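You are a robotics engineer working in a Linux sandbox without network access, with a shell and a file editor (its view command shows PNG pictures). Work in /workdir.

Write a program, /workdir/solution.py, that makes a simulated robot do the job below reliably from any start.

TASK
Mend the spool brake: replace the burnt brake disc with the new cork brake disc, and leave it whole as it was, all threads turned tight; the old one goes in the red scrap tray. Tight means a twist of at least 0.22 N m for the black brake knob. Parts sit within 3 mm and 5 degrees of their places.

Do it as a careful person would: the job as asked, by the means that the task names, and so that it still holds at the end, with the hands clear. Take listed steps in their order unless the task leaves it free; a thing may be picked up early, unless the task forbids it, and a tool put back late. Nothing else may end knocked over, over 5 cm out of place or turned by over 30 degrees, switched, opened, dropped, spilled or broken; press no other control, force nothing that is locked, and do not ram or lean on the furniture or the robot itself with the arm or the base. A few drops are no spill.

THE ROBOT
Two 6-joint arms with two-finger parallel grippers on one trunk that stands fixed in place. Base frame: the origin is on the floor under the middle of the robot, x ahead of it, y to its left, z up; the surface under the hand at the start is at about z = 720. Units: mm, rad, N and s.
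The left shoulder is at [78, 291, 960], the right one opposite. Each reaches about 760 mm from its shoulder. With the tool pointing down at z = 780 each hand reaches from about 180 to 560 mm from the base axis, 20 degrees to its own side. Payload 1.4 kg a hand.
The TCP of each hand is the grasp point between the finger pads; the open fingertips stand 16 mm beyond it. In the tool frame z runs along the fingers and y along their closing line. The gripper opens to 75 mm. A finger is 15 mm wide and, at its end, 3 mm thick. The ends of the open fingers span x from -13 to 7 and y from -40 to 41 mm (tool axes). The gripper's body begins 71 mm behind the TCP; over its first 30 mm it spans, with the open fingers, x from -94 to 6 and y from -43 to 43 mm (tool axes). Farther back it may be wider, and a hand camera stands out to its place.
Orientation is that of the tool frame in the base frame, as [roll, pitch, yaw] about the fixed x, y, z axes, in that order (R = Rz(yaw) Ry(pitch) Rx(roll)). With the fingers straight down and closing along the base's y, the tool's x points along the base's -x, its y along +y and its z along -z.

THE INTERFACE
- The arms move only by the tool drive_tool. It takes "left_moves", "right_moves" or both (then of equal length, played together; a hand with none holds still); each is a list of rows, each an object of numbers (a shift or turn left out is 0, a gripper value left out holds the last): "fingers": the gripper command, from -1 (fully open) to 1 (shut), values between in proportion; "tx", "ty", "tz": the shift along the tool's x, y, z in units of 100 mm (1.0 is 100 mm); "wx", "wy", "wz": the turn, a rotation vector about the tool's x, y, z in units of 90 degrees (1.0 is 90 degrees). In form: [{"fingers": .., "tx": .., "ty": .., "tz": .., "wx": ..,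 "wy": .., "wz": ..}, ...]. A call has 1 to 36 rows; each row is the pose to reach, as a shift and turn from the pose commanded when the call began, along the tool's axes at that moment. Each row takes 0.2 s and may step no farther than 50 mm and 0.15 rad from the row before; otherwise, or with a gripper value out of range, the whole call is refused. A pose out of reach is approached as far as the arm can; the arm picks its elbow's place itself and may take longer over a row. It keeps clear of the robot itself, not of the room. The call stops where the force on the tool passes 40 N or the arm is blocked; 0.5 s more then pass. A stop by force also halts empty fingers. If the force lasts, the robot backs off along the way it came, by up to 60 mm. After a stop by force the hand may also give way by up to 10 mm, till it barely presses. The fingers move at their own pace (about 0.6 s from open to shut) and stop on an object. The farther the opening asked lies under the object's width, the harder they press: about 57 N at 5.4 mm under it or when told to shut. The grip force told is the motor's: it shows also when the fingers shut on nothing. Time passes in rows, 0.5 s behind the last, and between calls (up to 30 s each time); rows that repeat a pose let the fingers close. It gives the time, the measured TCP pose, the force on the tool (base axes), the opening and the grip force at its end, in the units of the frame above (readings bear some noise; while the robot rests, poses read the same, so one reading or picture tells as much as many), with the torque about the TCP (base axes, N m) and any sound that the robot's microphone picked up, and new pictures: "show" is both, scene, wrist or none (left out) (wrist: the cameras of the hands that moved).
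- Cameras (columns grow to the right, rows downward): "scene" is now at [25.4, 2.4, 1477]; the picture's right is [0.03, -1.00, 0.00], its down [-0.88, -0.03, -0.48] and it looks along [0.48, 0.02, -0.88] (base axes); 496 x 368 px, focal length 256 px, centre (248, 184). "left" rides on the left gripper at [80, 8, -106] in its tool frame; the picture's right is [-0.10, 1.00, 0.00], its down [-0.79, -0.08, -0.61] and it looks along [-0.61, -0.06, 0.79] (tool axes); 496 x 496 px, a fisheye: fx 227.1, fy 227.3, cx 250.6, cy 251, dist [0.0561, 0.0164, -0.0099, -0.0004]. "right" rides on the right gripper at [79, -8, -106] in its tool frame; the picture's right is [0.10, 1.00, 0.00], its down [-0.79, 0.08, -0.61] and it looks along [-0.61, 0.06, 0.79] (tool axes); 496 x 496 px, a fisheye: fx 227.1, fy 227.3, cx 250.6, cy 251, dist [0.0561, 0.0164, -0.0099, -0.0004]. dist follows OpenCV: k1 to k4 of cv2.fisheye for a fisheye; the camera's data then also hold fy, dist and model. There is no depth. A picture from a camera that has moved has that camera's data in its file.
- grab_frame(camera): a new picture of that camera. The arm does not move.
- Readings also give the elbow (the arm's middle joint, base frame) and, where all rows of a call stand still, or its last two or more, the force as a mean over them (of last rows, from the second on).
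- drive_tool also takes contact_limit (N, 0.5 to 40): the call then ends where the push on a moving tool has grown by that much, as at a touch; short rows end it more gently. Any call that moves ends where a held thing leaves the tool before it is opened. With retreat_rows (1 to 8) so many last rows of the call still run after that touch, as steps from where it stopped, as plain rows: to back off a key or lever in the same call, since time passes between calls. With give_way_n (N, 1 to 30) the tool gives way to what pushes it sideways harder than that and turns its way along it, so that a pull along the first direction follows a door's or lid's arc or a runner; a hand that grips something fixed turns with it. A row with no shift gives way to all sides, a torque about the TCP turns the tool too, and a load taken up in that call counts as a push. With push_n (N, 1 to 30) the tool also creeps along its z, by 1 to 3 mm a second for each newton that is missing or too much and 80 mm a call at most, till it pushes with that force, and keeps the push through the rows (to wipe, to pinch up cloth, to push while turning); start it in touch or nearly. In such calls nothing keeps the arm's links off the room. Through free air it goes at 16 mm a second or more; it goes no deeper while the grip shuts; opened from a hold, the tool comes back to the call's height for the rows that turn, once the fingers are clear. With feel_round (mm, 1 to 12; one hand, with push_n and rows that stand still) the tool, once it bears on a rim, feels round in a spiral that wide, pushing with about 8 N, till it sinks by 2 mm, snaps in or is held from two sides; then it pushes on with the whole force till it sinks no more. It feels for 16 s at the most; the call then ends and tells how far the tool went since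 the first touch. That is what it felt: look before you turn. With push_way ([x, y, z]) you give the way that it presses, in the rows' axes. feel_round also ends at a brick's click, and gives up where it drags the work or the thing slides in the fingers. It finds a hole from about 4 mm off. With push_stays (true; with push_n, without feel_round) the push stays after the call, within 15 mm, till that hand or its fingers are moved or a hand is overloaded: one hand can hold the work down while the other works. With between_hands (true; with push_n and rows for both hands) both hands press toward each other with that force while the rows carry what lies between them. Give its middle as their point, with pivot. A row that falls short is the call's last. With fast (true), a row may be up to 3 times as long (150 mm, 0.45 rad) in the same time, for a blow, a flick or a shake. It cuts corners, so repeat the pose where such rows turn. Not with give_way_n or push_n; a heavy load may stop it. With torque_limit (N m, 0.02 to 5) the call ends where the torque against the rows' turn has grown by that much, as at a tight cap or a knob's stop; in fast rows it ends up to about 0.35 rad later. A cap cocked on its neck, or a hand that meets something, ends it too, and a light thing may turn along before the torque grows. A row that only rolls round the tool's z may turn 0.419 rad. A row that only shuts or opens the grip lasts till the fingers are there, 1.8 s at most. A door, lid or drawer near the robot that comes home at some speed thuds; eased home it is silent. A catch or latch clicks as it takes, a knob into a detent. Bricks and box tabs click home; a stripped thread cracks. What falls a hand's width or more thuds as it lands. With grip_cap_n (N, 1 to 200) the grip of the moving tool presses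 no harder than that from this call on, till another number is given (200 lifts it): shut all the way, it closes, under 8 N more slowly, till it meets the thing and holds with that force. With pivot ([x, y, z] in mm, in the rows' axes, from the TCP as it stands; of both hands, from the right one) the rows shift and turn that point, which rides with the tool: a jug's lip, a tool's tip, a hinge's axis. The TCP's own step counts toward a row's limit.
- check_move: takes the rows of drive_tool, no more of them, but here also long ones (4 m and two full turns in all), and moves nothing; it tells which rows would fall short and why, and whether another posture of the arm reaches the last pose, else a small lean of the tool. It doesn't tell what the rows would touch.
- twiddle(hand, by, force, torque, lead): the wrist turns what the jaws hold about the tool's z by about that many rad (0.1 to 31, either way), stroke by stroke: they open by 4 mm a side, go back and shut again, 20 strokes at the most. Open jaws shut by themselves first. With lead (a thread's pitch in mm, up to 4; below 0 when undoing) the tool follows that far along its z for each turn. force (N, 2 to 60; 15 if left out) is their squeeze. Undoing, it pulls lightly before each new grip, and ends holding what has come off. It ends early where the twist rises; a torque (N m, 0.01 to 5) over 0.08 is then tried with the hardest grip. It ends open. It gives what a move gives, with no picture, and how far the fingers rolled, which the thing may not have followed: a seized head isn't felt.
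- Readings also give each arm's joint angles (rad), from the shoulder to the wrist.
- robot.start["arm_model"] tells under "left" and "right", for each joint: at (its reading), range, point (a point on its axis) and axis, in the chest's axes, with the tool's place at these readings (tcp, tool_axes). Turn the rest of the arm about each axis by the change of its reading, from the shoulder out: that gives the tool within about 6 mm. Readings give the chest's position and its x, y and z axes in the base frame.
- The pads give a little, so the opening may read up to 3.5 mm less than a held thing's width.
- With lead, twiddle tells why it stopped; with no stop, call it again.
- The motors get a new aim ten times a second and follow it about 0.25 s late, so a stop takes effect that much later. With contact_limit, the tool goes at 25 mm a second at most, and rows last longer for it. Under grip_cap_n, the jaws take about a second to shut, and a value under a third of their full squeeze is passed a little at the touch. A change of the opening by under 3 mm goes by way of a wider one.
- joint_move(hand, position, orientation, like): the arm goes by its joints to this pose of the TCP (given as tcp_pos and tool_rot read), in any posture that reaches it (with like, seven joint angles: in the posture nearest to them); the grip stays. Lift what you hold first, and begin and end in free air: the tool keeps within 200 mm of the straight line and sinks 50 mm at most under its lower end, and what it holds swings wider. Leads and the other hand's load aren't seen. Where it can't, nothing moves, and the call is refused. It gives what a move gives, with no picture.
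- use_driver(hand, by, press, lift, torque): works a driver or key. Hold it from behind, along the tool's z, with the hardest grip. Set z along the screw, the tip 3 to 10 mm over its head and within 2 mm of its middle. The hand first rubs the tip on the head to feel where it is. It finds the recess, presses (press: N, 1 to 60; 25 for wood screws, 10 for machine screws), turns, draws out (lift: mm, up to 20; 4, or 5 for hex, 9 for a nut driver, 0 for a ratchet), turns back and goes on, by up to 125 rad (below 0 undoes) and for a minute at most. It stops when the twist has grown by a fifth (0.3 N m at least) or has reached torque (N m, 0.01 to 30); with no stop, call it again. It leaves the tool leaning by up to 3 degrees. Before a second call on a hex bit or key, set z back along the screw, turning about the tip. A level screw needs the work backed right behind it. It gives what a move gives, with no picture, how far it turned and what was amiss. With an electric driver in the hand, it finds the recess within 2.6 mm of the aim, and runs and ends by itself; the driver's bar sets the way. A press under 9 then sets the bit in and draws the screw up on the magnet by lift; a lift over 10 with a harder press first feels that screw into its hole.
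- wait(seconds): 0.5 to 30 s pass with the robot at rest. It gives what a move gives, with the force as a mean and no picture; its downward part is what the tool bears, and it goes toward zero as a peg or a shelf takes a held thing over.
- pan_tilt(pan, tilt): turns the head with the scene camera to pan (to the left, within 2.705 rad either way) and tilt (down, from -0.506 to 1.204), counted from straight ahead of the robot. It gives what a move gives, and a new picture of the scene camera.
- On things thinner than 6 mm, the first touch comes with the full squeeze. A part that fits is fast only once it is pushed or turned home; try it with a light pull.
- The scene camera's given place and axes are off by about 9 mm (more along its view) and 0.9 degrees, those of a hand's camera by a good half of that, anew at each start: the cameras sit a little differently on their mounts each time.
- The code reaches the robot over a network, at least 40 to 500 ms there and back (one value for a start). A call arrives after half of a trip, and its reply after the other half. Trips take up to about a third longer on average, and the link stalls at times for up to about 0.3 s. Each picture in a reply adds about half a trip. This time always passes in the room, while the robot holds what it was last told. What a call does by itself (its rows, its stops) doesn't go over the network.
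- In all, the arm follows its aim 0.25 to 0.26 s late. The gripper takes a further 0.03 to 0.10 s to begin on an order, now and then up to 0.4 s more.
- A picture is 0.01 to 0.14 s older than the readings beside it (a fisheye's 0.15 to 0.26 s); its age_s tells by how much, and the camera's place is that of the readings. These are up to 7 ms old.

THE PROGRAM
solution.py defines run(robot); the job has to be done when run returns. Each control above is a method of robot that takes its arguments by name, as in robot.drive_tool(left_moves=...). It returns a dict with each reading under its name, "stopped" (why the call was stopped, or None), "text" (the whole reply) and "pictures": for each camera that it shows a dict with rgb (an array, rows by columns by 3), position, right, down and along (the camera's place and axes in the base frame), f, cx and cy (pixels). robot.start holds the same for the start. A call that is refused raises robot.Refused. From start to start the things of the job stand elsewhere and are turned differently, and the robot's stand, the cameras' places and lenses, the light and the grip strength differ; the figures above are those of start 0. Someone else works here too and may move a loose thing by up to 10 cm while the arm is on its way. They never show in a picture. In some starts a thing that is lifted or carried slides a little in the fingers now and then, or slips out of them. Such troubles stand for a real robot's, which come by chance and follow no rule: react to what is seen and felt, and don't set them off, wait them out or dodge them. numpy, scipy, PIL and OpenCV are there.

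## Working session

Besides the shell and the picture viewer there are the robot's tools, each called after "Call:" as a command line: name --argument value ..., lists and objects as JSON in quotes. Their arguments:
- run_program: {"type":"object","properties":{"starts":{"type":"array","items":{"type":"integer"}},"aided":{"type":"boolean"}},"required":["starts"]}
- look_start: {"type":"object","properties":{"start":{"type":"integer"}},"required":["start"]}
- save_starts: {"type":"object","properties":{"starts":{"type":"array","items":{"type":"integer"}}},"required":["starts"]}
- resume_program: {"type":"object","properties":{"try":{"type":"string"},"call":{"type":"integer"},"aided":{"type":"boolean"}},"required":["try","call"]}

Start 0 reads:
clock: 0.0
left_tcp_pos: [297.1, 152.5, 1025.1]
left_tool_rot: [-3.135, 0.0, 3.14]
left_ft_force: [0.7, 0.4, -0.9]
left_moment: [0.0, -0.02, -0.01]
left_width: 75.1
left_grip_force: 0.0
left_joint angles: [0.48, 0.185, 0.0, 1.443, 1.511, 1.566, 0.478]
left_elbow: [122.1, 269.1, 1219.3]
right_tcp_pos: [307.5, -122.0, 957.2]
right_tool_rot: [-3.137, -0.014, -3.136]
right_ft_force: [-0.6, -0.2, -0.1]
right_moment: [0.04, 0.0, 0.01]
right_width: 75.0
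right_grip_force: 0.1
right_joint angles: [0.546, 0.283, 0.0, 1.593, 1.279, 1.567, 0.541]
right_elbow: [139.6, -250.3, 1216.9]
chest position: [0.0, 0.1, 960.0]
chest axes: [[1.0, -0.0004, 0.0], [0.0004, 1.0, 0.0], [0.0, 0.0, 1.0]]
head pan, tilt: [0.035, 1.068]
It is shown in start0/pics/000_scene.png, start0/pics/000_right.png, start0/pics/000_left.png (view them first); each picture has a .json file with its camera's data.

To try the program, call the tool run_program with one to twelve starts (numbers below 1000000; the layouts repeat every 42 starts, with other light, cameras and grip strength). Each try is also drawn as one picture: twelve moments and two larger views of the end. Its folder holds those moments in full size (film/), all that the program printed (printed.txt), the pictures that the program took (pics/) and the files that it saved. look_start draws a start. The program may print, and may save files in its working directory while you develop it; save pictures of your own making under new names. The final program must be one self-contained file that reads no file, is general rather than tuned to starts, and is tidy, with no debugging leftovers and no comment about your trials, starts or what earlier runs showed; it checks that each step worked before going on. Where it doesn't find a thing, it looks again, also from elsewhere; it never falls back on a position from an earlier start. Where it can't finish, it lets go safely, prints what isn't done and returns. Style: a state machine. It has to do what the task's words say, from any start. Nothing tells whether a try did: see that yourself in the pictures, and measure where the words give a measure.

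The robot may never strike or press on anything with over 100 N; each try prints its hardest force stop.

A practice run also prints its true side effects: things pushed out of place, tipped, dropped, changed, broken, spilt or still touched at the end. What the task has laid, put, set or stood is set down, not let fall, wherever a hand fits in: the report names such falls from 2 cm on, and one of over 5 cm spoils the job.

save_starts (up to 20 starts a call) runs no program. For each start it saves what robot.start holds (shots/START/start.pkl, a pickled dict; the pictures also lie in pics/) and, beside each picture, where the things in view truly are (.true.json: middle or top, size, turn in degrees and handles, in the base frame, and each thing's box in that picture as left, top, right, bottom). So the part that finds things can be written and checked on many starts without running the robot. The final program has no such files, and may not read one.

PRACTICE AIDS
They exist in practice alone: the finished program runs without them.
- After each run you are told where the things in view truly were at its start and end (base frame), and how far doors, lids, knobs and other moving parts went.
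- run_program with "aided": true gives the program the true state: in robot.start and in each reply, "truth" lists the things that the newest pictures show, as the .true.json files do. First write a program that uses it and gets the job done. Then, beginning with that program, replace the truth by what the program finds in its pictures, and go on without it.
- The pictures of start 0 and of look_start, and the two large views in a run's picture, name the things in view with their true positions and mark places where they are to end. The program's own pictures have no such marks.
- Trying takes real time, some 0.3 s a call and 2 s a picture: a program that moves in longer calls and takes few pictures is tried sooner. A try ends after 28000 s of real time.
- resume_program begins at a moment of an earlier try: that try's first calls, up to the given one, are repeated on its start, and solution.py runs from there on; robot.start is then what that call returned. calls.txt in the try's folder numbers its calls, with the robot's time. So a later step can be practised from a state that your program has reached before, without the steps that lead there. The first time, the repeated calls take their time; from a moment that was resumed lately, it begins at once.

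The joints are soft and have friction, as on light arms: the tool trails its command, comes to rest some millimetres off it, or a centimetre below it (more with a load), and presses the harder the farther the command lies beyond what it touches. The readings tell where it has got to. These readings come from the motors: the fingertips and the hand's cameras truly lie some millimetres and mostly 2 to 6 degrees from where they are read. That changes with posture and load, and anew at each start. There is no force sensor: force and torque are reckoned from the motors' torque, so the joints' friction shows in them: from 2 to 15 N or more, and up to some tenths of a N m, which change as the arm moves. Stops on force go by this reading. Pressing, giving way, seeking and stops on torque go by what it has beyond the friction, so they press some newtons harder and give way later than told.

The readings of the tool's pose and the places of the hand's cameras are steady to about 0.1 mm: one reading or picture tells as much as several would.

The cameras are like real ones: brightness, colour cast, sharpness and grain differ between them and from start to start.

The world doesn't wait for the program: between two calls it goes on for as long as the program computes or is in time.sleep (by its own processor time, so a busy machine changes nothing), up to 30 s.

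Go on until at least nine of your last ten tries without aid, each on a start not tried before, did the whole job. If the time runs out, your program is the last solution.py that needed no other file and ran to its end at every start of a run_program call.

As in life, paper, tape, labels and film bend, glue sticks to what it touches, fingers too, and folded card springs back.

```bash
cd /workdir; ls -laR . | head -50; cat start0/pics/*.json; nproc; free -g; python3 -V
```

```text
.:
total 16
drwxr-xr-x  4 agent agent 4096 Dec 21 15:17 .
drwxr-xr-x 22 root  root  4096 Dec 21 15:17 ..
drwxr-xr-x  2 agent agent 4096 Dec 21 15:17 pics
drwxr-xr-x  3 agent agent 4096 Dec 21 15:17 start0

./pics:
total 8
drwxr-xr-x 2 agent agent 4096 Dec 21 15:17 .
drwxr-xr-x 4 agent agent 4096 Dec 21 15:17 ..

./start0:
total 12
drwxr-xr-x 3 agent agent 4096 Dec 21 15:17 .
drwxr-xr-x 4 agent agent 4096 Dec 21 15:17 ..
drwxr-xr-x 2 agent agent 4096 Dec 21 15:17 pics

./start0/pics:
total 856
drwxr-xr-x 2 agent agent   4096 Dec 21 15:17 .
drwxr-xr-x 3 agent agent   4096 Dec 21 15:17 ..
-rw-r--r-- 1 agent agent    274 Jan  1  1970 000_left.json
-rw-r--r-- 1 agent agent 293579 Jan  1  1970 000_left.png
-rw-r--r-- 1 agent agent    273 Jan  1  1970 000_right.json
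-rw-r--r-- 1 agent agent 290980 Jan  1  1970 000_right.png
-rw-r--r-- 1 agent agent    192 Jan  1  1970 000_scene.json
-rw-r--r-- 1 agent agent 262701 Jan  1  1970 000_scene.png
{"position": [217.1, 161.5, 1130.7], "right": [0.099, 0.9951, -0.0057], "down": [0.7866, -0.0747, 0.6129], "along": [0.6095, -0.0652, -0.7901], "f": 227.1, "cx": 250.6, "cy": 251.0, "fy": 227.3, "dist": [0.0561, 0.0164, -0.0099, -0.0004], "model": "fisheye", "age_s": 0.185}{"position": [228.9, -130.2, 1064.7], "right": [-0.1033, 0.9946, -0.0026], "down": [0.7952, 0.0841, 0.6006], "along": [0.5975, 0.06, -0.7996], "f": 227.1, "cx": 250.6, "cy": 251.0, "fy": 227.3, "dist": [0.0561, 0.0164, -0.0099, -0.0004], "model": "fisheye", "age_s": 0.196}{"position": [25.4, 2.4, 1477.0], "right": [0.0337, -0.9994, 0.0], "down": [-0.876, -0.0296, -0.4815], "along": [0.4812, 0.0162, -0.8765], "f": 255.8, "cx": 248.0, "cy": 184.0, "age_s": 0.041}2
               total        used        free      shared  buff/cache   available
Mem:               3           0           3           0           0           3
Swap:              0           0           0
Python 3.13.15
```

View /workdir/start0/pics/000_scene.png

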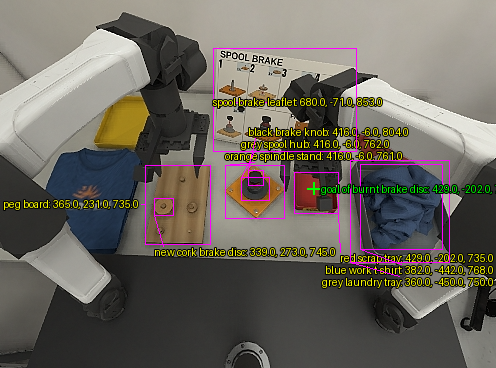

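View /workdir/start0/pics/000_right.png

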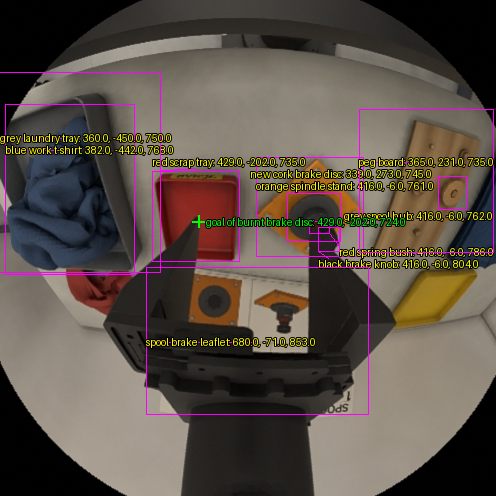

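View /workdir/start0/pics/000_left.png

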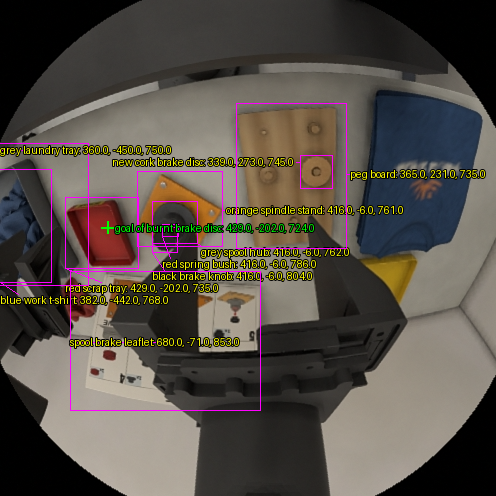

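Call:
save_starts --starts '[0,1,2,3,4,5,6,7,8,9,10,11,12,13,14,15,16,17,18,19]'

```text
shots/0: start.pkl, pics/000_scene.true.json, pics/000_right.true.json, pics/000_left.true.json
shots/1: start.pkl, pics/000_scene.true.json, pics/000_right.true.json, pics/000_left.true.json
shots/2: start.pkl, pics/000_scene.true.json, pics/000_right.true.json, pics/000_left.true.json
shots/3: start.pkl, pics/000_scene.true.json, pics/000_right.true.json, pics/000_left.true.json
shots/4: start.pkl, pics/000_scene.true.json, pics/000_right.true.json, pics/000_left.true.json
shots/5: start.pkl, pics/000_scene.true.json, pics/000_right.true.json, pics/000_left.true.json
shots/6: start.pkl, pics/000_scene.true.json, pics/000_right.true.json, pics/000_left.true.json
shots/7: start.pkl, pics/000_scene.true.json, pics/000_right.true.json, pics/000_left.true.json
shots/8: start.pkl, pics/000_scene.true.json, pics/000_right.true.json, pics/000_left.true.json
shots/9: start.pkl, pics/000_scene.true.json, pics/000_right.true.json, pics/000_left.true.json
shots/10: start.pkl, pics/000_scene.true.json, pics/000_right.true.json, pics/000_left.true.json
shots/11: start.pkl, pics/000_scene.true.json, pics/000_right.true.json, pics/000_left.true.json
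shots/12: start.pkl, pics/000_scene.true.json, pics/000_right.true.json, pics/000_left.true.json
shots/13: start.pkl, pics/000_scene.true.json, pics/000_right.true.json, pics/000_left.true.json
shots/14: start.pkl, pics/000_scene.true.json, pics/000_right.true.json, pics/000_left.true.json
shots/15: start.pkl, pics/000_scene.true.json, pics/000_right.true.json, pics/000_left.true.json
shots/16: start.pkl, pics/000_scene.true.json, pics/000_right.true.json, pics/000_left.true.json
shots/17: start.pkl, pics/000_scene.true.json, pics/000_right.true.json, pics/000_left.true.json
shots/18: start.pkl, pics/000_scene.true.json, pics/000_right.true.json, pics/000_left.true.json
shots/19: start.pkl, pics/000_scene.true.json, pics/000_right.true.json, pics/000_left.true.json
```

```bash
cd /workdir; ls -R shots | head -40; cat shots/0/pics/*.true.json; python3 -c "
import pickle
d=pickle.load(open('shots/0/start.pkl','rb'))
for k,v in d.items():
    if k!='pictures': print(k,':',v)
for k,v in d['pictures'].items(): print(k,{a:b for a,b in v.items() if a!='rgb'})
"
```

```text
shots:
0
1
10
11
12
13
14
15
16
17
18
19
2
3
4
5
6
7
8
9

shots/0:
pics
start.pkl

shots/0/pics:
000_left.json
000_left.png
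000_left.true.json
000_right.json
000_right.png
000_right.true.json
000_scene.json
000_scene.png
000_scene.true.json

shots/1:
pics
start.pkl
{"time_s": 0.0, "things": [{"name": "orange spindle stand", "centre": [416.0, -6.0, 761.0], "size": [140.0, 140.0, 81.0], "yaw": -130.0, "tilt": 0, "foot_top_z": [720.0, 801.0], "box": [137, 171, 222, 246]}, {"name": "new cork brake disc", "centre": [339.0, 273.0, 745.0], "size": [56.0, 56.0, 6.0], "yaw": -89.0, "tilt": 0, "foot_top_z": [742.0, 748.0], "box": [300, 155, 332, 188]}, {"name": "grey spool hub", "centre": [416.0, -6.0, 762.0], "size": [90.0, 90.0, 36.0], "yaw": -130.0, "tilt": 0, "foot_top_z": [744.0, 780.0], "box": [152, 201, 197, 243]}, {"name": "red spring bush", "centre": [416.0, -6.0, 786.0], "size": [32.0, 32.0, 12.0], "yaw": -130.0, "tilt": 0, "foot_top_z": [780.0, 792.0], "box": [162, 224, 178, 236]}, {"name": "black brake knob", "centre": [416.0, -6.0, 804.0], "size": [44.0, 44.0, 24.0], "yaw": -130.0, "tilt": 0, "foot_top_z": [792.0, 816.0], "box": [152, 227, 177, 252]}, {"name": "brake scrap", "top": [429.0, -202.0, 724.0], "size": [124.0, 154.0], "yaw": -93.0}, {"name": "red scrap tray", "centre": [429.0, -202.0, 735.0], "size": [130.0, 160.0, 30.0], "yaw": -93.0, "tilt": 0, "foot_top_z": [720.0, 750.0], "box": [65, 197, 138, 268]}, {"name": "peg board", "centre": [365.0, 231.0, 735.0], "size": [170.0, 270.0, 30.0], "yaw": -89.0, "tilt": 0, "foot_top_z": [720.0, 750.0], "box": [236, 103, 346, 248]}, {"name": "blue work t-shirt", "centre": [382.0, -442.0, 768.0], "corners": [[281.0, -527.0, 726.0], [458.0, -505.0, 785.0], [453.0, -352.0, 727.0], [235.0, -378.0, 731.0]], "top_z": 868.0, "box": [-14, 169, 51, 282]}, {"name": "spool brake leaflet", "centre": [680.0, -71.0, 853.0], "size": [420.0, 193.0, 265.0],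 "yaw": -100.0, "tilt": 0, "foot_top_z": [720.0, 985.0], "box": [70, 271, 260, 410]}, {"name": "grey laundry tray", "centre": [360.0, -450.0, 750.0], "size": [310.0, 240.0, 60.0], "yaw": 180.0, "tilt": 0, "foot_top_z": [720.0, 780.0], "box": [-26, 143, 88, 285]}]}{"time_s": 0.0, "things": [{"name": "orange spindle stand", "centre": [416.0, -6.0, 761.0], "size": [140.0, 140.0, 81.0], "yaw": -130.0, "tilt": 0, "foot_top_z": [720.0, 801.0], "box": [256, 157, 363, 256]}, {"name": "new cork brake disc", "centre": [339.0, 273.0, 745.0], "size": [56.0, 56.0, 6.0], "yaw": -89.0, "tilt": 0, "foot_top_z": [742.0, 748.0], "box": [438, 176, 466, 209]}, {"name": "grey spool hub", "centre": [416.0, -6.0, 762.0], "size": [90.0, 90.0, 36.0], "yaw": -130.0, "tilt": 0, "foot_top_z": [744.0, 780.0], "box": [287, 193, 340, 241]}, {"name": "red spring bush", "centre": [416.0, -6.0, 786.0], "size": [32.0, 32.0, 12.0], "yaw": -130.0, "tilt": 0, "foot_top_z": [780.0, 792.0], "box": [309, 221, 329, 233]}, {"name": "black brake knob", "centre": [416.0, -6.0, 804.0], "size": [44.0, 44.0, 24.0], "yaw": -130.0, "tilt": 0, "foot_top_z": [792.0, 816.0], "box": [318, 227, 339, 251]}, {"name": "brake scrap", "top": [429.0, -202.0, 724.0], "size": [124.0, 154.0], "yaw": -93.0}, {"name": "red scrap tray", "centre": [429.0, -202.0, 735.0], "size": [130.0, 160.0, 30.0], "yaw": -93.0, "tilt": 0, "foot_top_z": [720.0, 750.0], "box": [152, 171, 239, 261]}, {"name": "peg board", "centre": [365.0, 231.0, 735.0], "size": [170.0, 270.0, 30.0], "yaw": -89.0, "tilt": 0, "foot_top_z": [720.0, 750.0], "box": [359, 109, 493, 252]}, {"name": "blue work t-shirt", "centre": [382.0, -442.0, 768.0], "corners": [[281.0, -527.0, 726.0], [458.0, -505.0, 785.0], [453.0, -352.0, 727.0], [235.0, -378.0, 731.0]], "top_z": 868.0, "box":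 [5, 104, 134, 274]}, {"name": "spool brake leaflet", "centre": [680.0, -71.0, 853.0], "size": [420.0, 193.0, 265.0], "yaw": -100.0, "tilt": 0, "foot_top_z": [720.0, 985.0], "box": [146, 267, 368, 414]}, {"name": "grey laundry tray", "centre": [360.0, -450.0, 750.0], "size": [310.0, 240.0, 60.0], "yaw": 180.0, "tilt": 0, "foot_top_z": [720.0, 780.0], "box": [-27, 72, 160, 272]}]}{"time_s": 0.0, "things": [{"name": "orange spindle stand", "centre": [416.0, -6.0, 761.0], "size": [140.0, 140.0, 81.0], "yaw": -130.0, "tilt": 0, "foot_top_z": [720.0, 801.0], "box": [225, 165, 284, 218]}, {"name": "new cork brake disc", "centre": [339.0, 273.0, 745.0], "size": [56.0, 56.0, 6.0], "yaw": -89.0, "tilt": 0, "foot_top_z": [742.0, 748.0], "box": [154, 198, 173, 215]}, {"name": "grey spool hub", "centre": [416.0, -6.0, 762.0], "size": [90.0, 90.0, 36.0], "yaw": -130.0, "tilt": 0, "foot_top_z": [744.0, 780.0], "box": [241, 177, 269, 200]}, {"name": "red spring bush", "centre": [416.0, -6.0, 786.0], "size": [32.0, 32.0, 12.0], "yaw": -130.0, "tilt": 0, "foot_top_z": [780.0, 792.0]}, {"name": "black brake knob", "centre": [416.0, -6.0, 804.0], "size": [44.0, 44.0, 24.0], "yaw": -130.0, "tilt": 0, "foot_top_z": [792.0, 816.0], "box": [248, 170, 263, 185]}, {"name": "brake scrap", "top": [429.0, -202.0, 724.0], "size": [124.0, 154.0], "yaw": -93.0}, {"name": "red scrap tray", "centre": [429.0, -202.0, 735.0], "size": [130.0, 160.0, 30.0], "yaw": -93.0, "tilt": 0, "foot_top_z": [720.0, 750.0], "box": [294, 172, 338, 213]}, {"name": "peg board", "centre": [365.0, 231.0, 735.0], "size": [170.0, 270.0, 30.0], "yaw": -89.0, "tilt": 0, "foot_top_z": [720.0, 750.0], "box": [145, 165, 210, 244]}, {"name": "blue work t-shirt", "centre": [382.0, -442.0, 768.0], "corners": [[281.0, -527.0, 726.0], [458.0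, -505.0, 785.0], [453.0, -352.0, 727.0], [235.0, -378.0, 731.0]], "top_z": 868.0, "box": [360, 164, 442, 249]}, {"name": "spool brake leaflet", "centre": [680.0, -71.0, 853.0], "size": [420.0, 193.0, 265.0], "yaw": -100.0, "tilt": 0, "foot_top_z": [720.0, 985.0], "box": [213, 48, 356, 151]}, {"name": "grey laundry tray", "centre": [360.0, -450.0, 750.0], "size": [310.0, 240.0, 60.0], "yaw": 180.0, "tilt": 0, "foot_top_z": [720.0, 780.0], "box": [350, 160, 449, 262]}]}stopped : None
text : clock: 0.0
left_tcp_pos: [297.1, 152.5, 1025.1]
left_tool_rot: [-3.135, 0.0, 3.14]
left_ft_force: [0.7, 0.4, -0.9]
left_moment: [0.0, -0.02, -0.01]
left_width: 75.1
left_grip_force: 0.0
left_joint angles: [0.48, 0.185, 0.0, 1.443, 1.511, 1.566, 0.478]
left_elbow: [122.1, 269.1, 1219.3]
right_tcp_pos: [307.5, -122.0, 957.2]
right_tool_rot: [-3.137, -0.014, -3.136]
right_ft_force: [-0.6, -0.2, -0.1]
right_moment: [0.04, 0.0, 0.01]
right_width: 75.0
right_grip_force: 0.1
right_joint angles: [0.546, 0.283, 0.0, 1.593, 1.279, 1.567, 0.541]
right_elbow: [139.6, -250.3, 1216.9]
chest position: [0.0, 0.1, 960.0]
chest axes: [[1.0, -0.0004, 0.0], [0.0004, 1.0, 0.0], [0.0, 0.0, 1.0]]
head pan, tilt: [0.035, 1.068]
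clock : 0.0
left_tcp_pos : [297.1, 152.5, 1025.1]
left_tool_rot : [-3.135, 0.0, 3.14]
left_ft_force : [0.7, 0.4, -0.9]
left_moment : [0.0, -0.02, -0.01]
left_width : 75.1
left_grip_force : 0.0
left_joint angles : [0.48, 0.185, 0.0, 1.443, 1.511, 1.566, 0.478]
left_elbow : [122.1, 269.1, 1219.3]
right_tcp_pos : [307.5, -122.0, 957.2]
right_tool_rot : [-3.137, -0.014, -3.136]
right_ft_force : [-0.6, -0.2, -0.1]
right_moment : [0.04, 0.0, 0.01]
right_width : 75.0
right_grip_force : 0.1
right_joint angles : [0.546, 0.283, 0.0, 1.593, 1.279, 1.567, 0.541]
right_elbow : [139.6, -250.3, 1216.9]
chest position : [0.0, 0.1, 960.0]
chest axes : [[1.0, -0.0004, 0.0], [0.0004, 1.0, 0.0], [0.0, 0.0, 1.0]]
head pan, tilt : [0.035, 1.068]
arm_model : {'left': {'at': [0.48031, 0.185, 0.0, 1.44286, 1.51058, 1.56521, 0.47909], 'range': [[-2.58309, 3.01942], [-1.53589, 2.05949], [0.0, 0.0], [0.03491, 3.05433], [-1.53589, 1.53589], [0.03491, 3.10669], [-2.05949, 2.05949]], 'point': [[60.0, 300.0, -40.9], [77.7, 290.7, 0.0], [77.7, 290.7, 0.0], [120.8, 268.3, 259.5], [340.8, 153.7, 305.4], [376.0, 135.4, 231.5], [341.0, 153.4, 196.1]], 'axis': [[0.0, 0.0, -1.0], [0.462, 0.8869, 0.0], [0.0, 0.0, 0.0], [0.462, 0.8869, 0.0], [0.462, 0.8869, 0.0], [0.8869, -0.462, 0.003], [-0.0001, 0.0063, 1.0]], 'slides': [False, False, False, False, False, False, False], 'tcp': [297.0, 152.6, 65.1], 'tool_axes': [[-1.0, 0.0012, -0.0001], [0.0012, 1.0, -0.0063], [0.0001, -0.0063, -1.0]]}, 'right': {'at': [0.54699, 0.28257, 0.0, 1.59418, 1.27968, 1.56713, 0.54053], 'range': [[-2.58309, 3.01942], [-1.53589, 2.05949], [0.0, 0.0], [0.03491, 3.05433], [-1.53589, 1.53589], [0.03491, 3.10669], [-2.05949, 2.05949]], 'point': [[60.0, -300.0, -40.9], [77.1, -289.6, 0.0], [77.1, -289.6, 0.0], [139.9, -251.3, 253.5], [354.9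, -120.4, 237.0], [387.7, -100.4, 162.4], [353.5, -121.1, 127.7]], 'axis': [[0.0, 0.0, 1.0], [-0.5202, 0.8541, 0.0], [0.0, 0.0, 0.0], [-0.5202, 0.8541, 0.0], [-0.5202, 0.8541, 0.0], [-0.854, -0.5201, 0.0148], [-0.0145, -0.0046, -0.9999]], 'slides': [False, False, False, False, False, False, False], 'tcp': [307.6, -122.0, -2.6], 'tool_axes': [[-0.9999, -0.0064, 0.0145], [-0.0065, 1.0, -0.0045], [-0.0145, -0.0046, -0.9999]]}}
scene {'position': array([  25.4,    2.4, 1477. ]), 'right': array([ 0.0337, -0.9994,  0.    ]), 'down': array([-0.876 , -0.0296, -0.4815]), 'along': array([ 0.4812,  0.0162, -0.8765]), 'f': 255.8, 'cx': 248.0, 'cy': 184.0, 'age_s': 0.041}
right {'position': array([ 228.9, -130.2, 1064.7]), 'right': array([-0.1033,  0.9946, -0.0026]), 'down': array([0.7952, 0.0841, 0.6006]), 'along': array([ 0.5975,  0.06  , -0.7996]), 'f': 227.1, 'cx': 250.6, 'cy': 251.0, 'fy': 227.3, 'dist': array([ 0.0561,  0.0164, -0.0099, -0.0004]), 'model': 'fisheye', 'age_s': 0.196}
left {'position': array([ 217.1,  161.5, 1130.7]), 'right': array([ 0.099 ,  0.9951, -0.0057]), 'down': array([ 0.7866, -0.0747,  0.6129]), 'along': array([ 0.6095, -0.0652, -0.7901]), 'f': 227.1, 'cx': 250.6, 'cy': 251.0, 'fy': 227.3, 'dist': array([ 0.0561,  0.0164, -0.0099, -0.0004]), 'model': 'fisheye', 'age_s': 0.185}
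```

Call:
save_starts --starts '[20,21,22,23,24,25,26,27,28,29,30,31,32,33,34,35,36,37,38,39]'

```text
shots/20: start.pkl, pics/000_scene.true.json, pics/000_right.true.json, pics/000_left.true.json
shots/21: start.pkl, pics/000_scene.true.json, pics/000_right.true.json, pics/000_left.true.json
shots/22: start.pkl, pics/000_scene.true.json, pics/000_right.true.json, pics/000_left.true.json
shots/23: start.pkl, pics/000_scene.true.json, pics/000_right.true.json, pics/000_left.true.json
shots/24: start.pkl, pics/000_scene.true.json, pics/000_right.true.json, pics/000_left.true.json
shots/25: start.pkl, pics/000_scene.true.json, pics/000_right.true.json, pics/000_left.true.json
shots/26: start.pkl, pics/000_scene.true.json, pics/000_right.true.json, pics/000_left.true.json
shots/27: start.pkl, pics/000_scene.true.json, pics/000_right.true.json, pics/000_left.true.json
shots/28: start.pkl, pics/000_scene.true.json, pics/000_right.true.json, pics/000_left.true.json
shots/29: start.pkl, pics/000_scene.true.json, pics/000_right.true.json, pics/000_left.true.json
shots/30: start.pkl, pics/000_scene.true.json, pics/000_right.true.json, pics/000_left.true.json
shots/31: start.pkl, pics/000_scene.true.json, pics/000_right.true.json, pics/000_left.true.json
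shots/32: start.pkl, pics/000_scene.true.json, pics/000_right.true.json, pics/000_left.true.json
shots/33: start.pkl, pics/000_scene.true.json, pics/000_right.true.json, pics/000_left.true.json
shots/34: start.pkl, pics/000_scene.true.json, pics/000_right.true.json, pics/000_left.true.json
shots/35: start.pkl, pics/000_scene.true.json, pics/000_right.true.json, pics/000_left.true.json
shots/36: start.pkl, pics/000_scene.true.json, pics/000_right.true.json, pics/000_left.true.json
shots/37: start.pkl, pics/000_scene.true.json, pics/000_right.true.json, pics/000_left.true.json
shots/38: start.pkl, pics/000_scene.true.json, pics/000_right.true.json, pics/000_left.true.json
shots/39: start.pkl, pics/000_scene.true.json, pics/000_right.true.json, pics/000_left.true.json
```

Call:
save_starts --starts '[40,41]'

```text
shots/40: start.pkl, pics/000_scene.true.json, pics/000_right.true.json, pics/000_left.true.json
shots/41: start.pkl, pics/000_scene.true.json, pics/000_right.true.json, pics/000_left.true.json
```

```bash
cd /workdir; mkdir -p dev; cat > dev/lay.py <<'E'
import json,glob,pickle
for s in range(42):
    T={}
    for c in ('scene','left','right'):
        for t in json.load(open(f'shots/{s}/pics/000_{c}.true.json'))['things']: T[t['name']]=t
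    d=pickle.load(open(f'shots/{s}/start.pkl','rb'))
    print(s, d['left_tcp_pos'], d['right_tcp_pos'], d['head pan, tilt'], d['chest position'])
    for n,t in T.items():
        if any(k in n for k in ('spindle','disc','hub','bush','knob','scrap tray','peg','leaflet','washer','spring','nut')):
            print('    ',n,t.get('centre'),t.get('size'),t.get('yaw'),t.get('foot_top_z'))
    print('     others:',[n for n in T if not any(k in n for k in ('spindle','disc','hub','bush','knob','scrap','peg','leaflet'))])
E
python3 dev/lay.py | head -130
python3 -c "
from PIL import Image
W=Image.new('RGB',(496*4,368*3))
for s in range(12):
    W.paste(Image.open(f'shots/{s}/pics/000_scene.png'),((s%4)*496,(s//4)*368))
W.save('dev/m.png')"
```

```text
0 [297.1, 152.5, 1025.1] [307.5, -122.0, 957.2] [0.035, 1.068] [0.0, 0.1, 960.0]
     orange spindle stand [416.0, -6.0, 761.0] [140.0, 140.0, 81.0] -130.0 [720.0, 801.0]
     new cork brake disc [339.0, 273.0, 745.0] [56.0, 56.0, 6.0] -89.0 [742.0, 748.0]
     grey spool hub [416.0, -6.0, 762.0] [90.0, 90.0, 36.0] -130.0 [744.0, 780.0]
     red spring bush [416.0, -6.0, 786.0] [32.0, 32.0, 12.0] -130.0 [780.0, 792.0]
     black brake knob [416.0, -6.0, 804.0] [44.0, 44.0, 24.0] -130.0 [792.0, 816.0]
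     red scrap tray [429.0, -202.0, 735.0] [130.0, 160.0, 30.0] -93.0 [720.0, 750.0]
     peg board [365.0, 231.0, 735.0] [170.0, 270.0, 30.0] -89.0 [720.0, 750.0]
     spool brake leaflet [680.0, -71.0, 853.0] [420.0, 193.0, 265.0] -100.0 [720.0, 985.0]
     others: ['blue work t-shirt', 'grey laundry tray']
1 [312.0, 116.1, 957.4] [290.3, -163.2, 992.4] [0.099, 1.047] [0.1, 0.0, 960.1]
     orange spindle stand [416.0, -15.0, 761.0] [140.0, 140.0, 81.0] -98.0 [720.0, 801.0]
     new cork brake disc [432.0, 216.0, 745.0] [56.0, 56.0, 6.0] -91.0 [742.0, 748.0]
     grey spool hub [416.0, -15.0, 762.0] [90.0, 90.0, 36.0] -98.0 [744.0, 780.0]
     red spring bush [416.0, -15.0, 786.0] [32.0, 32.0, 12.0] -98.0 [780.0, 792.0]
     black brake knob [416.0, -15.0, 804.0] [44.0, 44.0, 24.0] -98.0 [792.0, 816.0]
     peg board [456.0, 172.0, 735.0] [170.0, 270.0, 30.0] -91.0 [720.0, 750.0]
     red scrap tray [421.0, -221.0, 735.0] [130.0, 160.0, 30.0] -97.0 [720.0, 750.0]
     others: ['blue work t-shirt', 'grey laundry tray']
2 [324.0, 78.5, 958.0] [319.4, -231.0, 1020.1] [-0.171, 1.04] [0.1, 0.2, 960.1]
     orange spindle stand [418.0, -90.0, 761.0] [140.0, 140.0, 81.0] -85.0 [720.0, 801.0]
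     new cork brake disc [434.0, 151.0, 745.0] [56.0, 56.0, 6.0] -91.0 [742.0, 748.0]
     grey spool hub [418.0, -90.0, 762.0] [90.0, 90.0, 36.0] -85.0 [744.0, 780.0]
     red spring bush [418.0, -90.0, 786.0] [32.0, 32.0, 12.0] -85.0 [780.0, 792.0]
     black brake knob [418.0, -90.0, 804.0] [44.0, 44.0, 24.0] -85.0 [792.0, 816.0]
     peg board [458.0, 107.0, 735.0] [170.0, 270.0, 30.0] -91.0 [720.0, 750.0]
     red scrap tray [473.0, -280.0, 735.0] [130.0, 160.0, 30.0] -58.0 [720.0, 750.0]
     others: ['folded blue t-shirt', 'blue work t-shirt']
3 [315.3, 98.2, 958.0] [309.3, -244.3, 957.4] [-0.227, 1.007] [0.2, -0.1, 960.0]
     orange spindle stand [480.0, -98.0, 761.0] [140.0, 140.0, 81.0] -52.0 [720.0, 801.0]
     new cork brake disc [452.0, 181.0, 745.0] [56.0, 56.0, 6.0] -93.0 [742.0, 748.0]
     grey spool hub [480.0, -98.0, 762.0] [90.0, 90.0, 36.0] -52.0 [744.0, 780.0]
     red spring bush [480.0, -98.0, 786.0] [32.0, 32.0, 12.0] -52.0 [780.0, 792.0]
     black brake knob [480.0, -98.0, 804.0] [44.0, 44.0, 24.0] -52.0 [792.0, 816.0]
     peg board [475.0, 137.0, 735.0] [170.0, 270.0, 30.0] -93.0 [720.0, 750.0]
     red scrap tray [467.0, -321.0, 735.0] [130.0, 160.0, 30.0] -79.0 [720.0, 750.0]
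     others: ['blue work t-shirt', 'grey laundry tray', 'folded blue t-shirt']
4 [320.8, 94.1, 957.5] [324.5, -224.2, 957.5] [-0.119, 1.04] [-0.1, -0.1, 960.0]
     orange spindle stand [467.0, -103.0, 761.0] [140.0, 140.0, 81.0] -91.0 [720.0, 801.0]
     new cork brake disc [371.0, 197.0, 745.0] [56.0, 56.0, 6.0] -95.0 [742.0, 748.0]
     grey spool hub [467.0, -103.0, 762.0] [90.0, 90.0, 36.0] -91.0 [744.0, 780.0]
     red spring bush [467.0, -103.0, 786.0] [32.0, 32.0, 12.0] -91.0 [780.0, 792.0]
     black brake knob [467.0, -103.0, 804.0] [44.0, 44.0, 24.0] -91.0 [792.0, 816.0]
     peg board [393.0, 152.0, 735.0] [170.0, 270.0, 30.0] -95.0 [720.0, 750.0]
     red scrap tray [418.0, -285.0, 735.0] [130.0, 160.0, 30.0] -82.0 [720.0, 750.0]
     spool brake leaflet [683.0, 41.0, 853.0] [420.0, 193.0, 265.0] -82.0 [720.0, 985.0]
     others: ['blue work t-shirt', 'grey laundry tray', 'folded blue t-shirt']
5 [271.2, 37.1, 957.9] [328.6, -218.9, 957.6] [-0.056, 1.068] [0.1, -0.2, 960.1]
     orange spindle stand [402.0, -81.0, 761.0] [140.0, 140.0, 81.0] -52.0 [720.0, 801.0]
     new cork brake disc [355.0, 175.0, 745.0] [56.0, 56.0, 6.0] -91.0 [742.0, 748.0]
     grey spool hub [402.0, -81.0, 762.0] [90.0, 90.0, 36.0] -52.0 [744.0, 780.0]
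     red spring bush [402.0, -81.0, 786.0] [32.0, 32.0, 12.0] -52.0 [780.0, 792.0]
     black brake knob [402.0, -81.0, 804.0] [44.0, 44.0, 24.0] -52.0 [792.0, 816.0]
     peg board [379.0, 131.0, 735.0] [170.0, 270.0, 30.0] -91.0 [720.0, 750.0]
     red scrap tray [520.0, -312.0, 735.0] [130.0, 160.0, 30.0] -74.0 [720.0, 750.0]
     others: ['blue work t-shirt', 'grey laundry tray']
6 [267.5, 53.4, 957.9] [315.2, -237.4, 1010.7] [-0.206, 1.051] [0.1, 0.2, 960.1]
     orange spindle stand [455.0, -86.0, 761.0] [140.0, 140.0, 81.0] -109.0 [720.0, 801.0]
     new cork brake disc [409.0, 225.0, 745.0] [56.0, 56.0, 6.0] -86.0 [742.0, 748.0]
     grey spool hub [455.0, -86.0, 762.0] [90.0, 90.0, 36.0] -109.0 [744.0, 780.0]
     red spring bush [455.0, -86.0, 786.0] [32.0, 32.0, 12.0] -109.0 [780.0, 792.0]
     black brake knob [455.0, -86.0, 804.0] [44.0, 44.0, 24.0] -109.0 [792.0, 816.0]
     peg board [437.0, 183.0, 735.0] [170.0, 270.0, 30.0] -86.0 [720.0, 750.0]
     red scrap tray [464.0, -272.0, 735.0] [130.0, 160.0, 30.0] -91.0 [720.0, 750.0]
     others: ['blue work t-shirt', 'grey laundry tray']
7 [271.7, -20.7, 957.9] [251.6, -301.7, 1022.7] [-0.548, 1.091] [-0.0, 0.0, 959.9]
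     orange spindle stand [349.0, -138.0, 761.0] [140.0, 140.0, 81.0] -49.0 [720.0, 801.0]
     new cork brake disc [300.0, 122.0, 745.0] [56.0, 56.0, 6.0] -88.0 [742.0, 748.0]
     grey spool hub [349.0, -138.0, 762.0] [90.0, 90.0, 36.0] -49.0 [744.0, 780.0]
     red spring bush [349.0, -138.0, 786.0] [32.0, 32.0, 12.0] -49.0 [780.0, 792.0]
     black brake knob [349.0, -138.0, 804.0] [44.0, 44.0, 24.0] -49.0 [792.0, 816.0]
     peg board [326.0, 80.0, 735.0] [170.0, 270.0, 30.0] -88.0 [720.0, 750.0]
     red scrap tray [291.0, -396.0, 735.0] [130.0, 160.0, 30.0] -92.0 [720.0, 750.0]
     spool brake leaflet [615.0, -123.0, 853.0] [420.0, 193.0, 265.0] -82.0 [720.0, 985.0]
     others: ['blue work t-shirt', 'grey laundry tray', 'folded blue t-shirt']
8 [313.2, 116.8, 957.5] [302.0, -141.0, 1021.4] [-0.126, 1.021] [-0.1, 0.0, 960.0]
     orange spindle stand [522.0, 24.0, 761.0] [140.0, 140.0, 81.0] -73.0 [720.0, 801.0]
     new cork brake disc [400.0, 268.0, 745.0] [56.0, 56.0, 6.0] -92.0 [742.0, 748.0]
     grey spool hub [522.0, 24.0, 762.0] [90.0, 90.0, 36.0] -73.0 [744.0, 780.0]
     red spring bush [522.0, 24.0, 786.0] [32.0, 32.0, 12.0] -73.0 [780.0, 792.0]
     black brake knob [522.0, 24.0, 804.0] [44.0, 44.0, 24.0] -73.0 [792.0, 816.0]
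     peg board [424.0, 224.0, 735.0] [170.0, 270.0, 30.0] -92.0 [720.0, 750.0]
     red scrap tray [398.0, -220.0, 735.0] [130.0, 160.0, 30.0] -108.0 [720.0, 750.0]
     others: ['blue work t-shirt', 'grey laundry tray']
9 [273.2, 12.9, 958.4] [330.3, -306.7, 957.4] [-0.155, 1.237] [0.0, -0.3, 959.9]
     orange spindle stand [246.0, -76.0, 761.0] [140.0, 140.0, 81.0] -65.0 [720.0, 801.0]
     new cork brake disc [272.0, 203.0, 745.0] [56.0, 56.0, 6.0] -101.0 [742.0, 748.0]
     grey spool hub [246.0, -76.0, 762.0] [90.0, 90.0, 36.0] -65.0 [744.0, 780.0]
     red spring bush [246.0, -76.0, 786.0] [32.0, 32.0, 12.0] -65.0 [780.0, 792.0]
     black brake knob [246.0, -76.0, 804.0] [44.0, 44.0, 24.0] -65.0 [792.0, 816.0]
     red scrap tray [248.0, -291.0, 735.0] [130.0, 160.0, 30.0] -87.0 [720.0, 750.0]
     peg board [288.0, 156.0, 735.0] [170.0, 270.0, 30.0] -101.0 [720.0, 750.0]
     spool brake leaflet [641.0, -12.0, 853.0] [420.0, 193.0, 265.0] -92.0 [720.0, 985.0]
     others: ['blue work t-shirt', 'grey laundry tray', 'red towel']
10 [267.9, 55.1, 980.4] [307.4, -294.3, 957.5] [-0.456, 1.143] [0.2, 0.1, 960.0]
     orange spindle stand [363.0, -107.0, 761.0] [140.0, 140.0, 81.0] -97.0 [720.0, 801.0]
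     new cork brake disc [305.0, 149.0, 745.0] [56.0, 56.0, 6.0] -84.0 [742.0, 748.0]
     grey spool hub [363.0, -107.0, 762.0] [90.0, 90.0, 36.0] -97.0 [744.0, 780.0]
     red spring bush [363.0, -107.0, 786.0] [32.0, 32.0, 12.0] -97.0 [780.0, 792.0]
     black brake knob [363.0, -107.0, 804.0] [44.0, 44.0, 24.0] -97.0 [792.0, 816.0]
     red scrap tray [255.0, -296.0, 735.0] [130.0, 160.0, 30.0] -94.0 [720.0, 750.0]
     peg board [334.0, 109.0, 735.0] [170.0, 270.0, 30.0] -84.0 [720.0, 750.0]
     spool brake leaflet [651.0, -49.0, 853.0] [420.0, 193.0, 265.0] -89.0 [720.0, 985.0]
     others: ['blue work t-shirt', 'grey laundry tray', 'folded blue t-shirt']
11 [353.0, 174.5, 957.3] [305.7, -126.6, 957.3] [-0.052, 1.049] [0.2, -0.1, 960.1]
     orange spindle stand [470.0, -10.0, 761.0] [140.0, 140.0, 81.0] -113.0 [720.0, 801.0]
     new cork brake disc [380.0, 283.0, 745.0] [56.0, 56.0, 6.0] -88.0 [742.0, 748.0]
     grey spool hub [470.0, -10.0, 762.0] [90.0, 90.0, 36.0] -113.0 [744.0, 780.0]
     red spring bush [470.0, -10.0, 786.0] [32.0, 32.0, 12.0] -113.0 [780.0, 792.0]
     black brake knob [470.0, -10.0, 804.0] [44.0, 44.0, 24.0] -113.0 [792.0, 816.0]
     peg board [406.0, 240.0, 735.0] [170.0, 270.0, 30.0] -88.0 [720.0, 750.0]
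     red scrap tray [440.0, -204.0, 735.0] [130.0, 160.0, 30.0] -89.0 [720.0, 750.0]
     spool brake leaflet [719.0, -15.0, 853.0] [420.0, 193.0, 265.0] -93.0 [720.0, 985.0]
     others: ['blue work t-shirt', 'folded blue t-shirt', 'grey laundry tray']
12 [261.8, 347.9, 1011.8] [270.7, 36.6, 956.6] [0.339, 1.011] [-0.0, -0.2, 959.8]
     orange spindle stand [419.0, 199.0, 761.0] [140.0, 140.0, 81.0] -9.0 [720.0, 801.0]
     new cork brake disc [209.0, 398.0, 745.0] [56.0, 56.0, 6.0] -42.0 [742.0, 748.0]
     grey spool hub [419.0, 199.0, 762.0] [90.0, 90.0, 36.0] -9.0 [744.0, 780.0]
     red spring bush [419.0, 199.0, 786.0] [32.0, 32.0, 12.0] -9.0 [780.0, 792.0]
     black brake knob [419.0, 199.0, 804.0] [44.0, 44.0, 24.0] -9.0 [792.0, 816.0]
     peg board [257.0, 388.0, 735.0] [170.0, 270.0, 30.0] -42.0 [720.0, 750.0]
     red scrap tray [615.0, 88.0, 735.0] [130.0, 160.0, 30.0] -33.0 [720.0, 750.0]
     others: ['folded blue t-shirt']
13 [298.0, 153.0, 1004.8] [344.6, -191.4, 957.3] [-0.021, 1.059] [-0.0, -0.1, 960.0]
     orange spindle stand [428.0, -10.0, 761.0] [140.0, 140.0, 81.0] -56.0 [720.0, 801.0]
     new cork brake disc [374.0, 274.0, 745.0] [56.0, 56.0, 6.0] -100.0 [742.0, 748.0]
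     grey spool hub [428.0, -10.0, 762.0] [90.0, 90.0, 36.0] -56.0 [744.0, 780.0]
     red spring bush [428.0, -10.0, 786.0] [32.0, 32.0, 12.0] -56.0 [780.0, 792.0]
     black brake knob [428.0, -10.0, 804.0] [44.0, 44.0, 24.0] -56.0 [792.0, 816.0]
     red scrap tray [478.0, -239.0, 735.0] [130.0, 160.0, 30.0] -89.0 [720.0, 750.0]Traceback (most recent call last):
  File "/workdir/dev/lay.py", line 10, in <module>
    print('    ',n,t.get('centre'),t.get('size'),t.get('yaw'),t.get('foot_top_z'))
    ~~~~~^^^^^^^^^^^^^^^^^^^^^^^^^^^^^^^^^^^^^^^^^^^^^^^^^^^^^^^^^^^^^^^^^^^^^^^^^
BrokenPipeError: [Errno 32] Broken pipe
```

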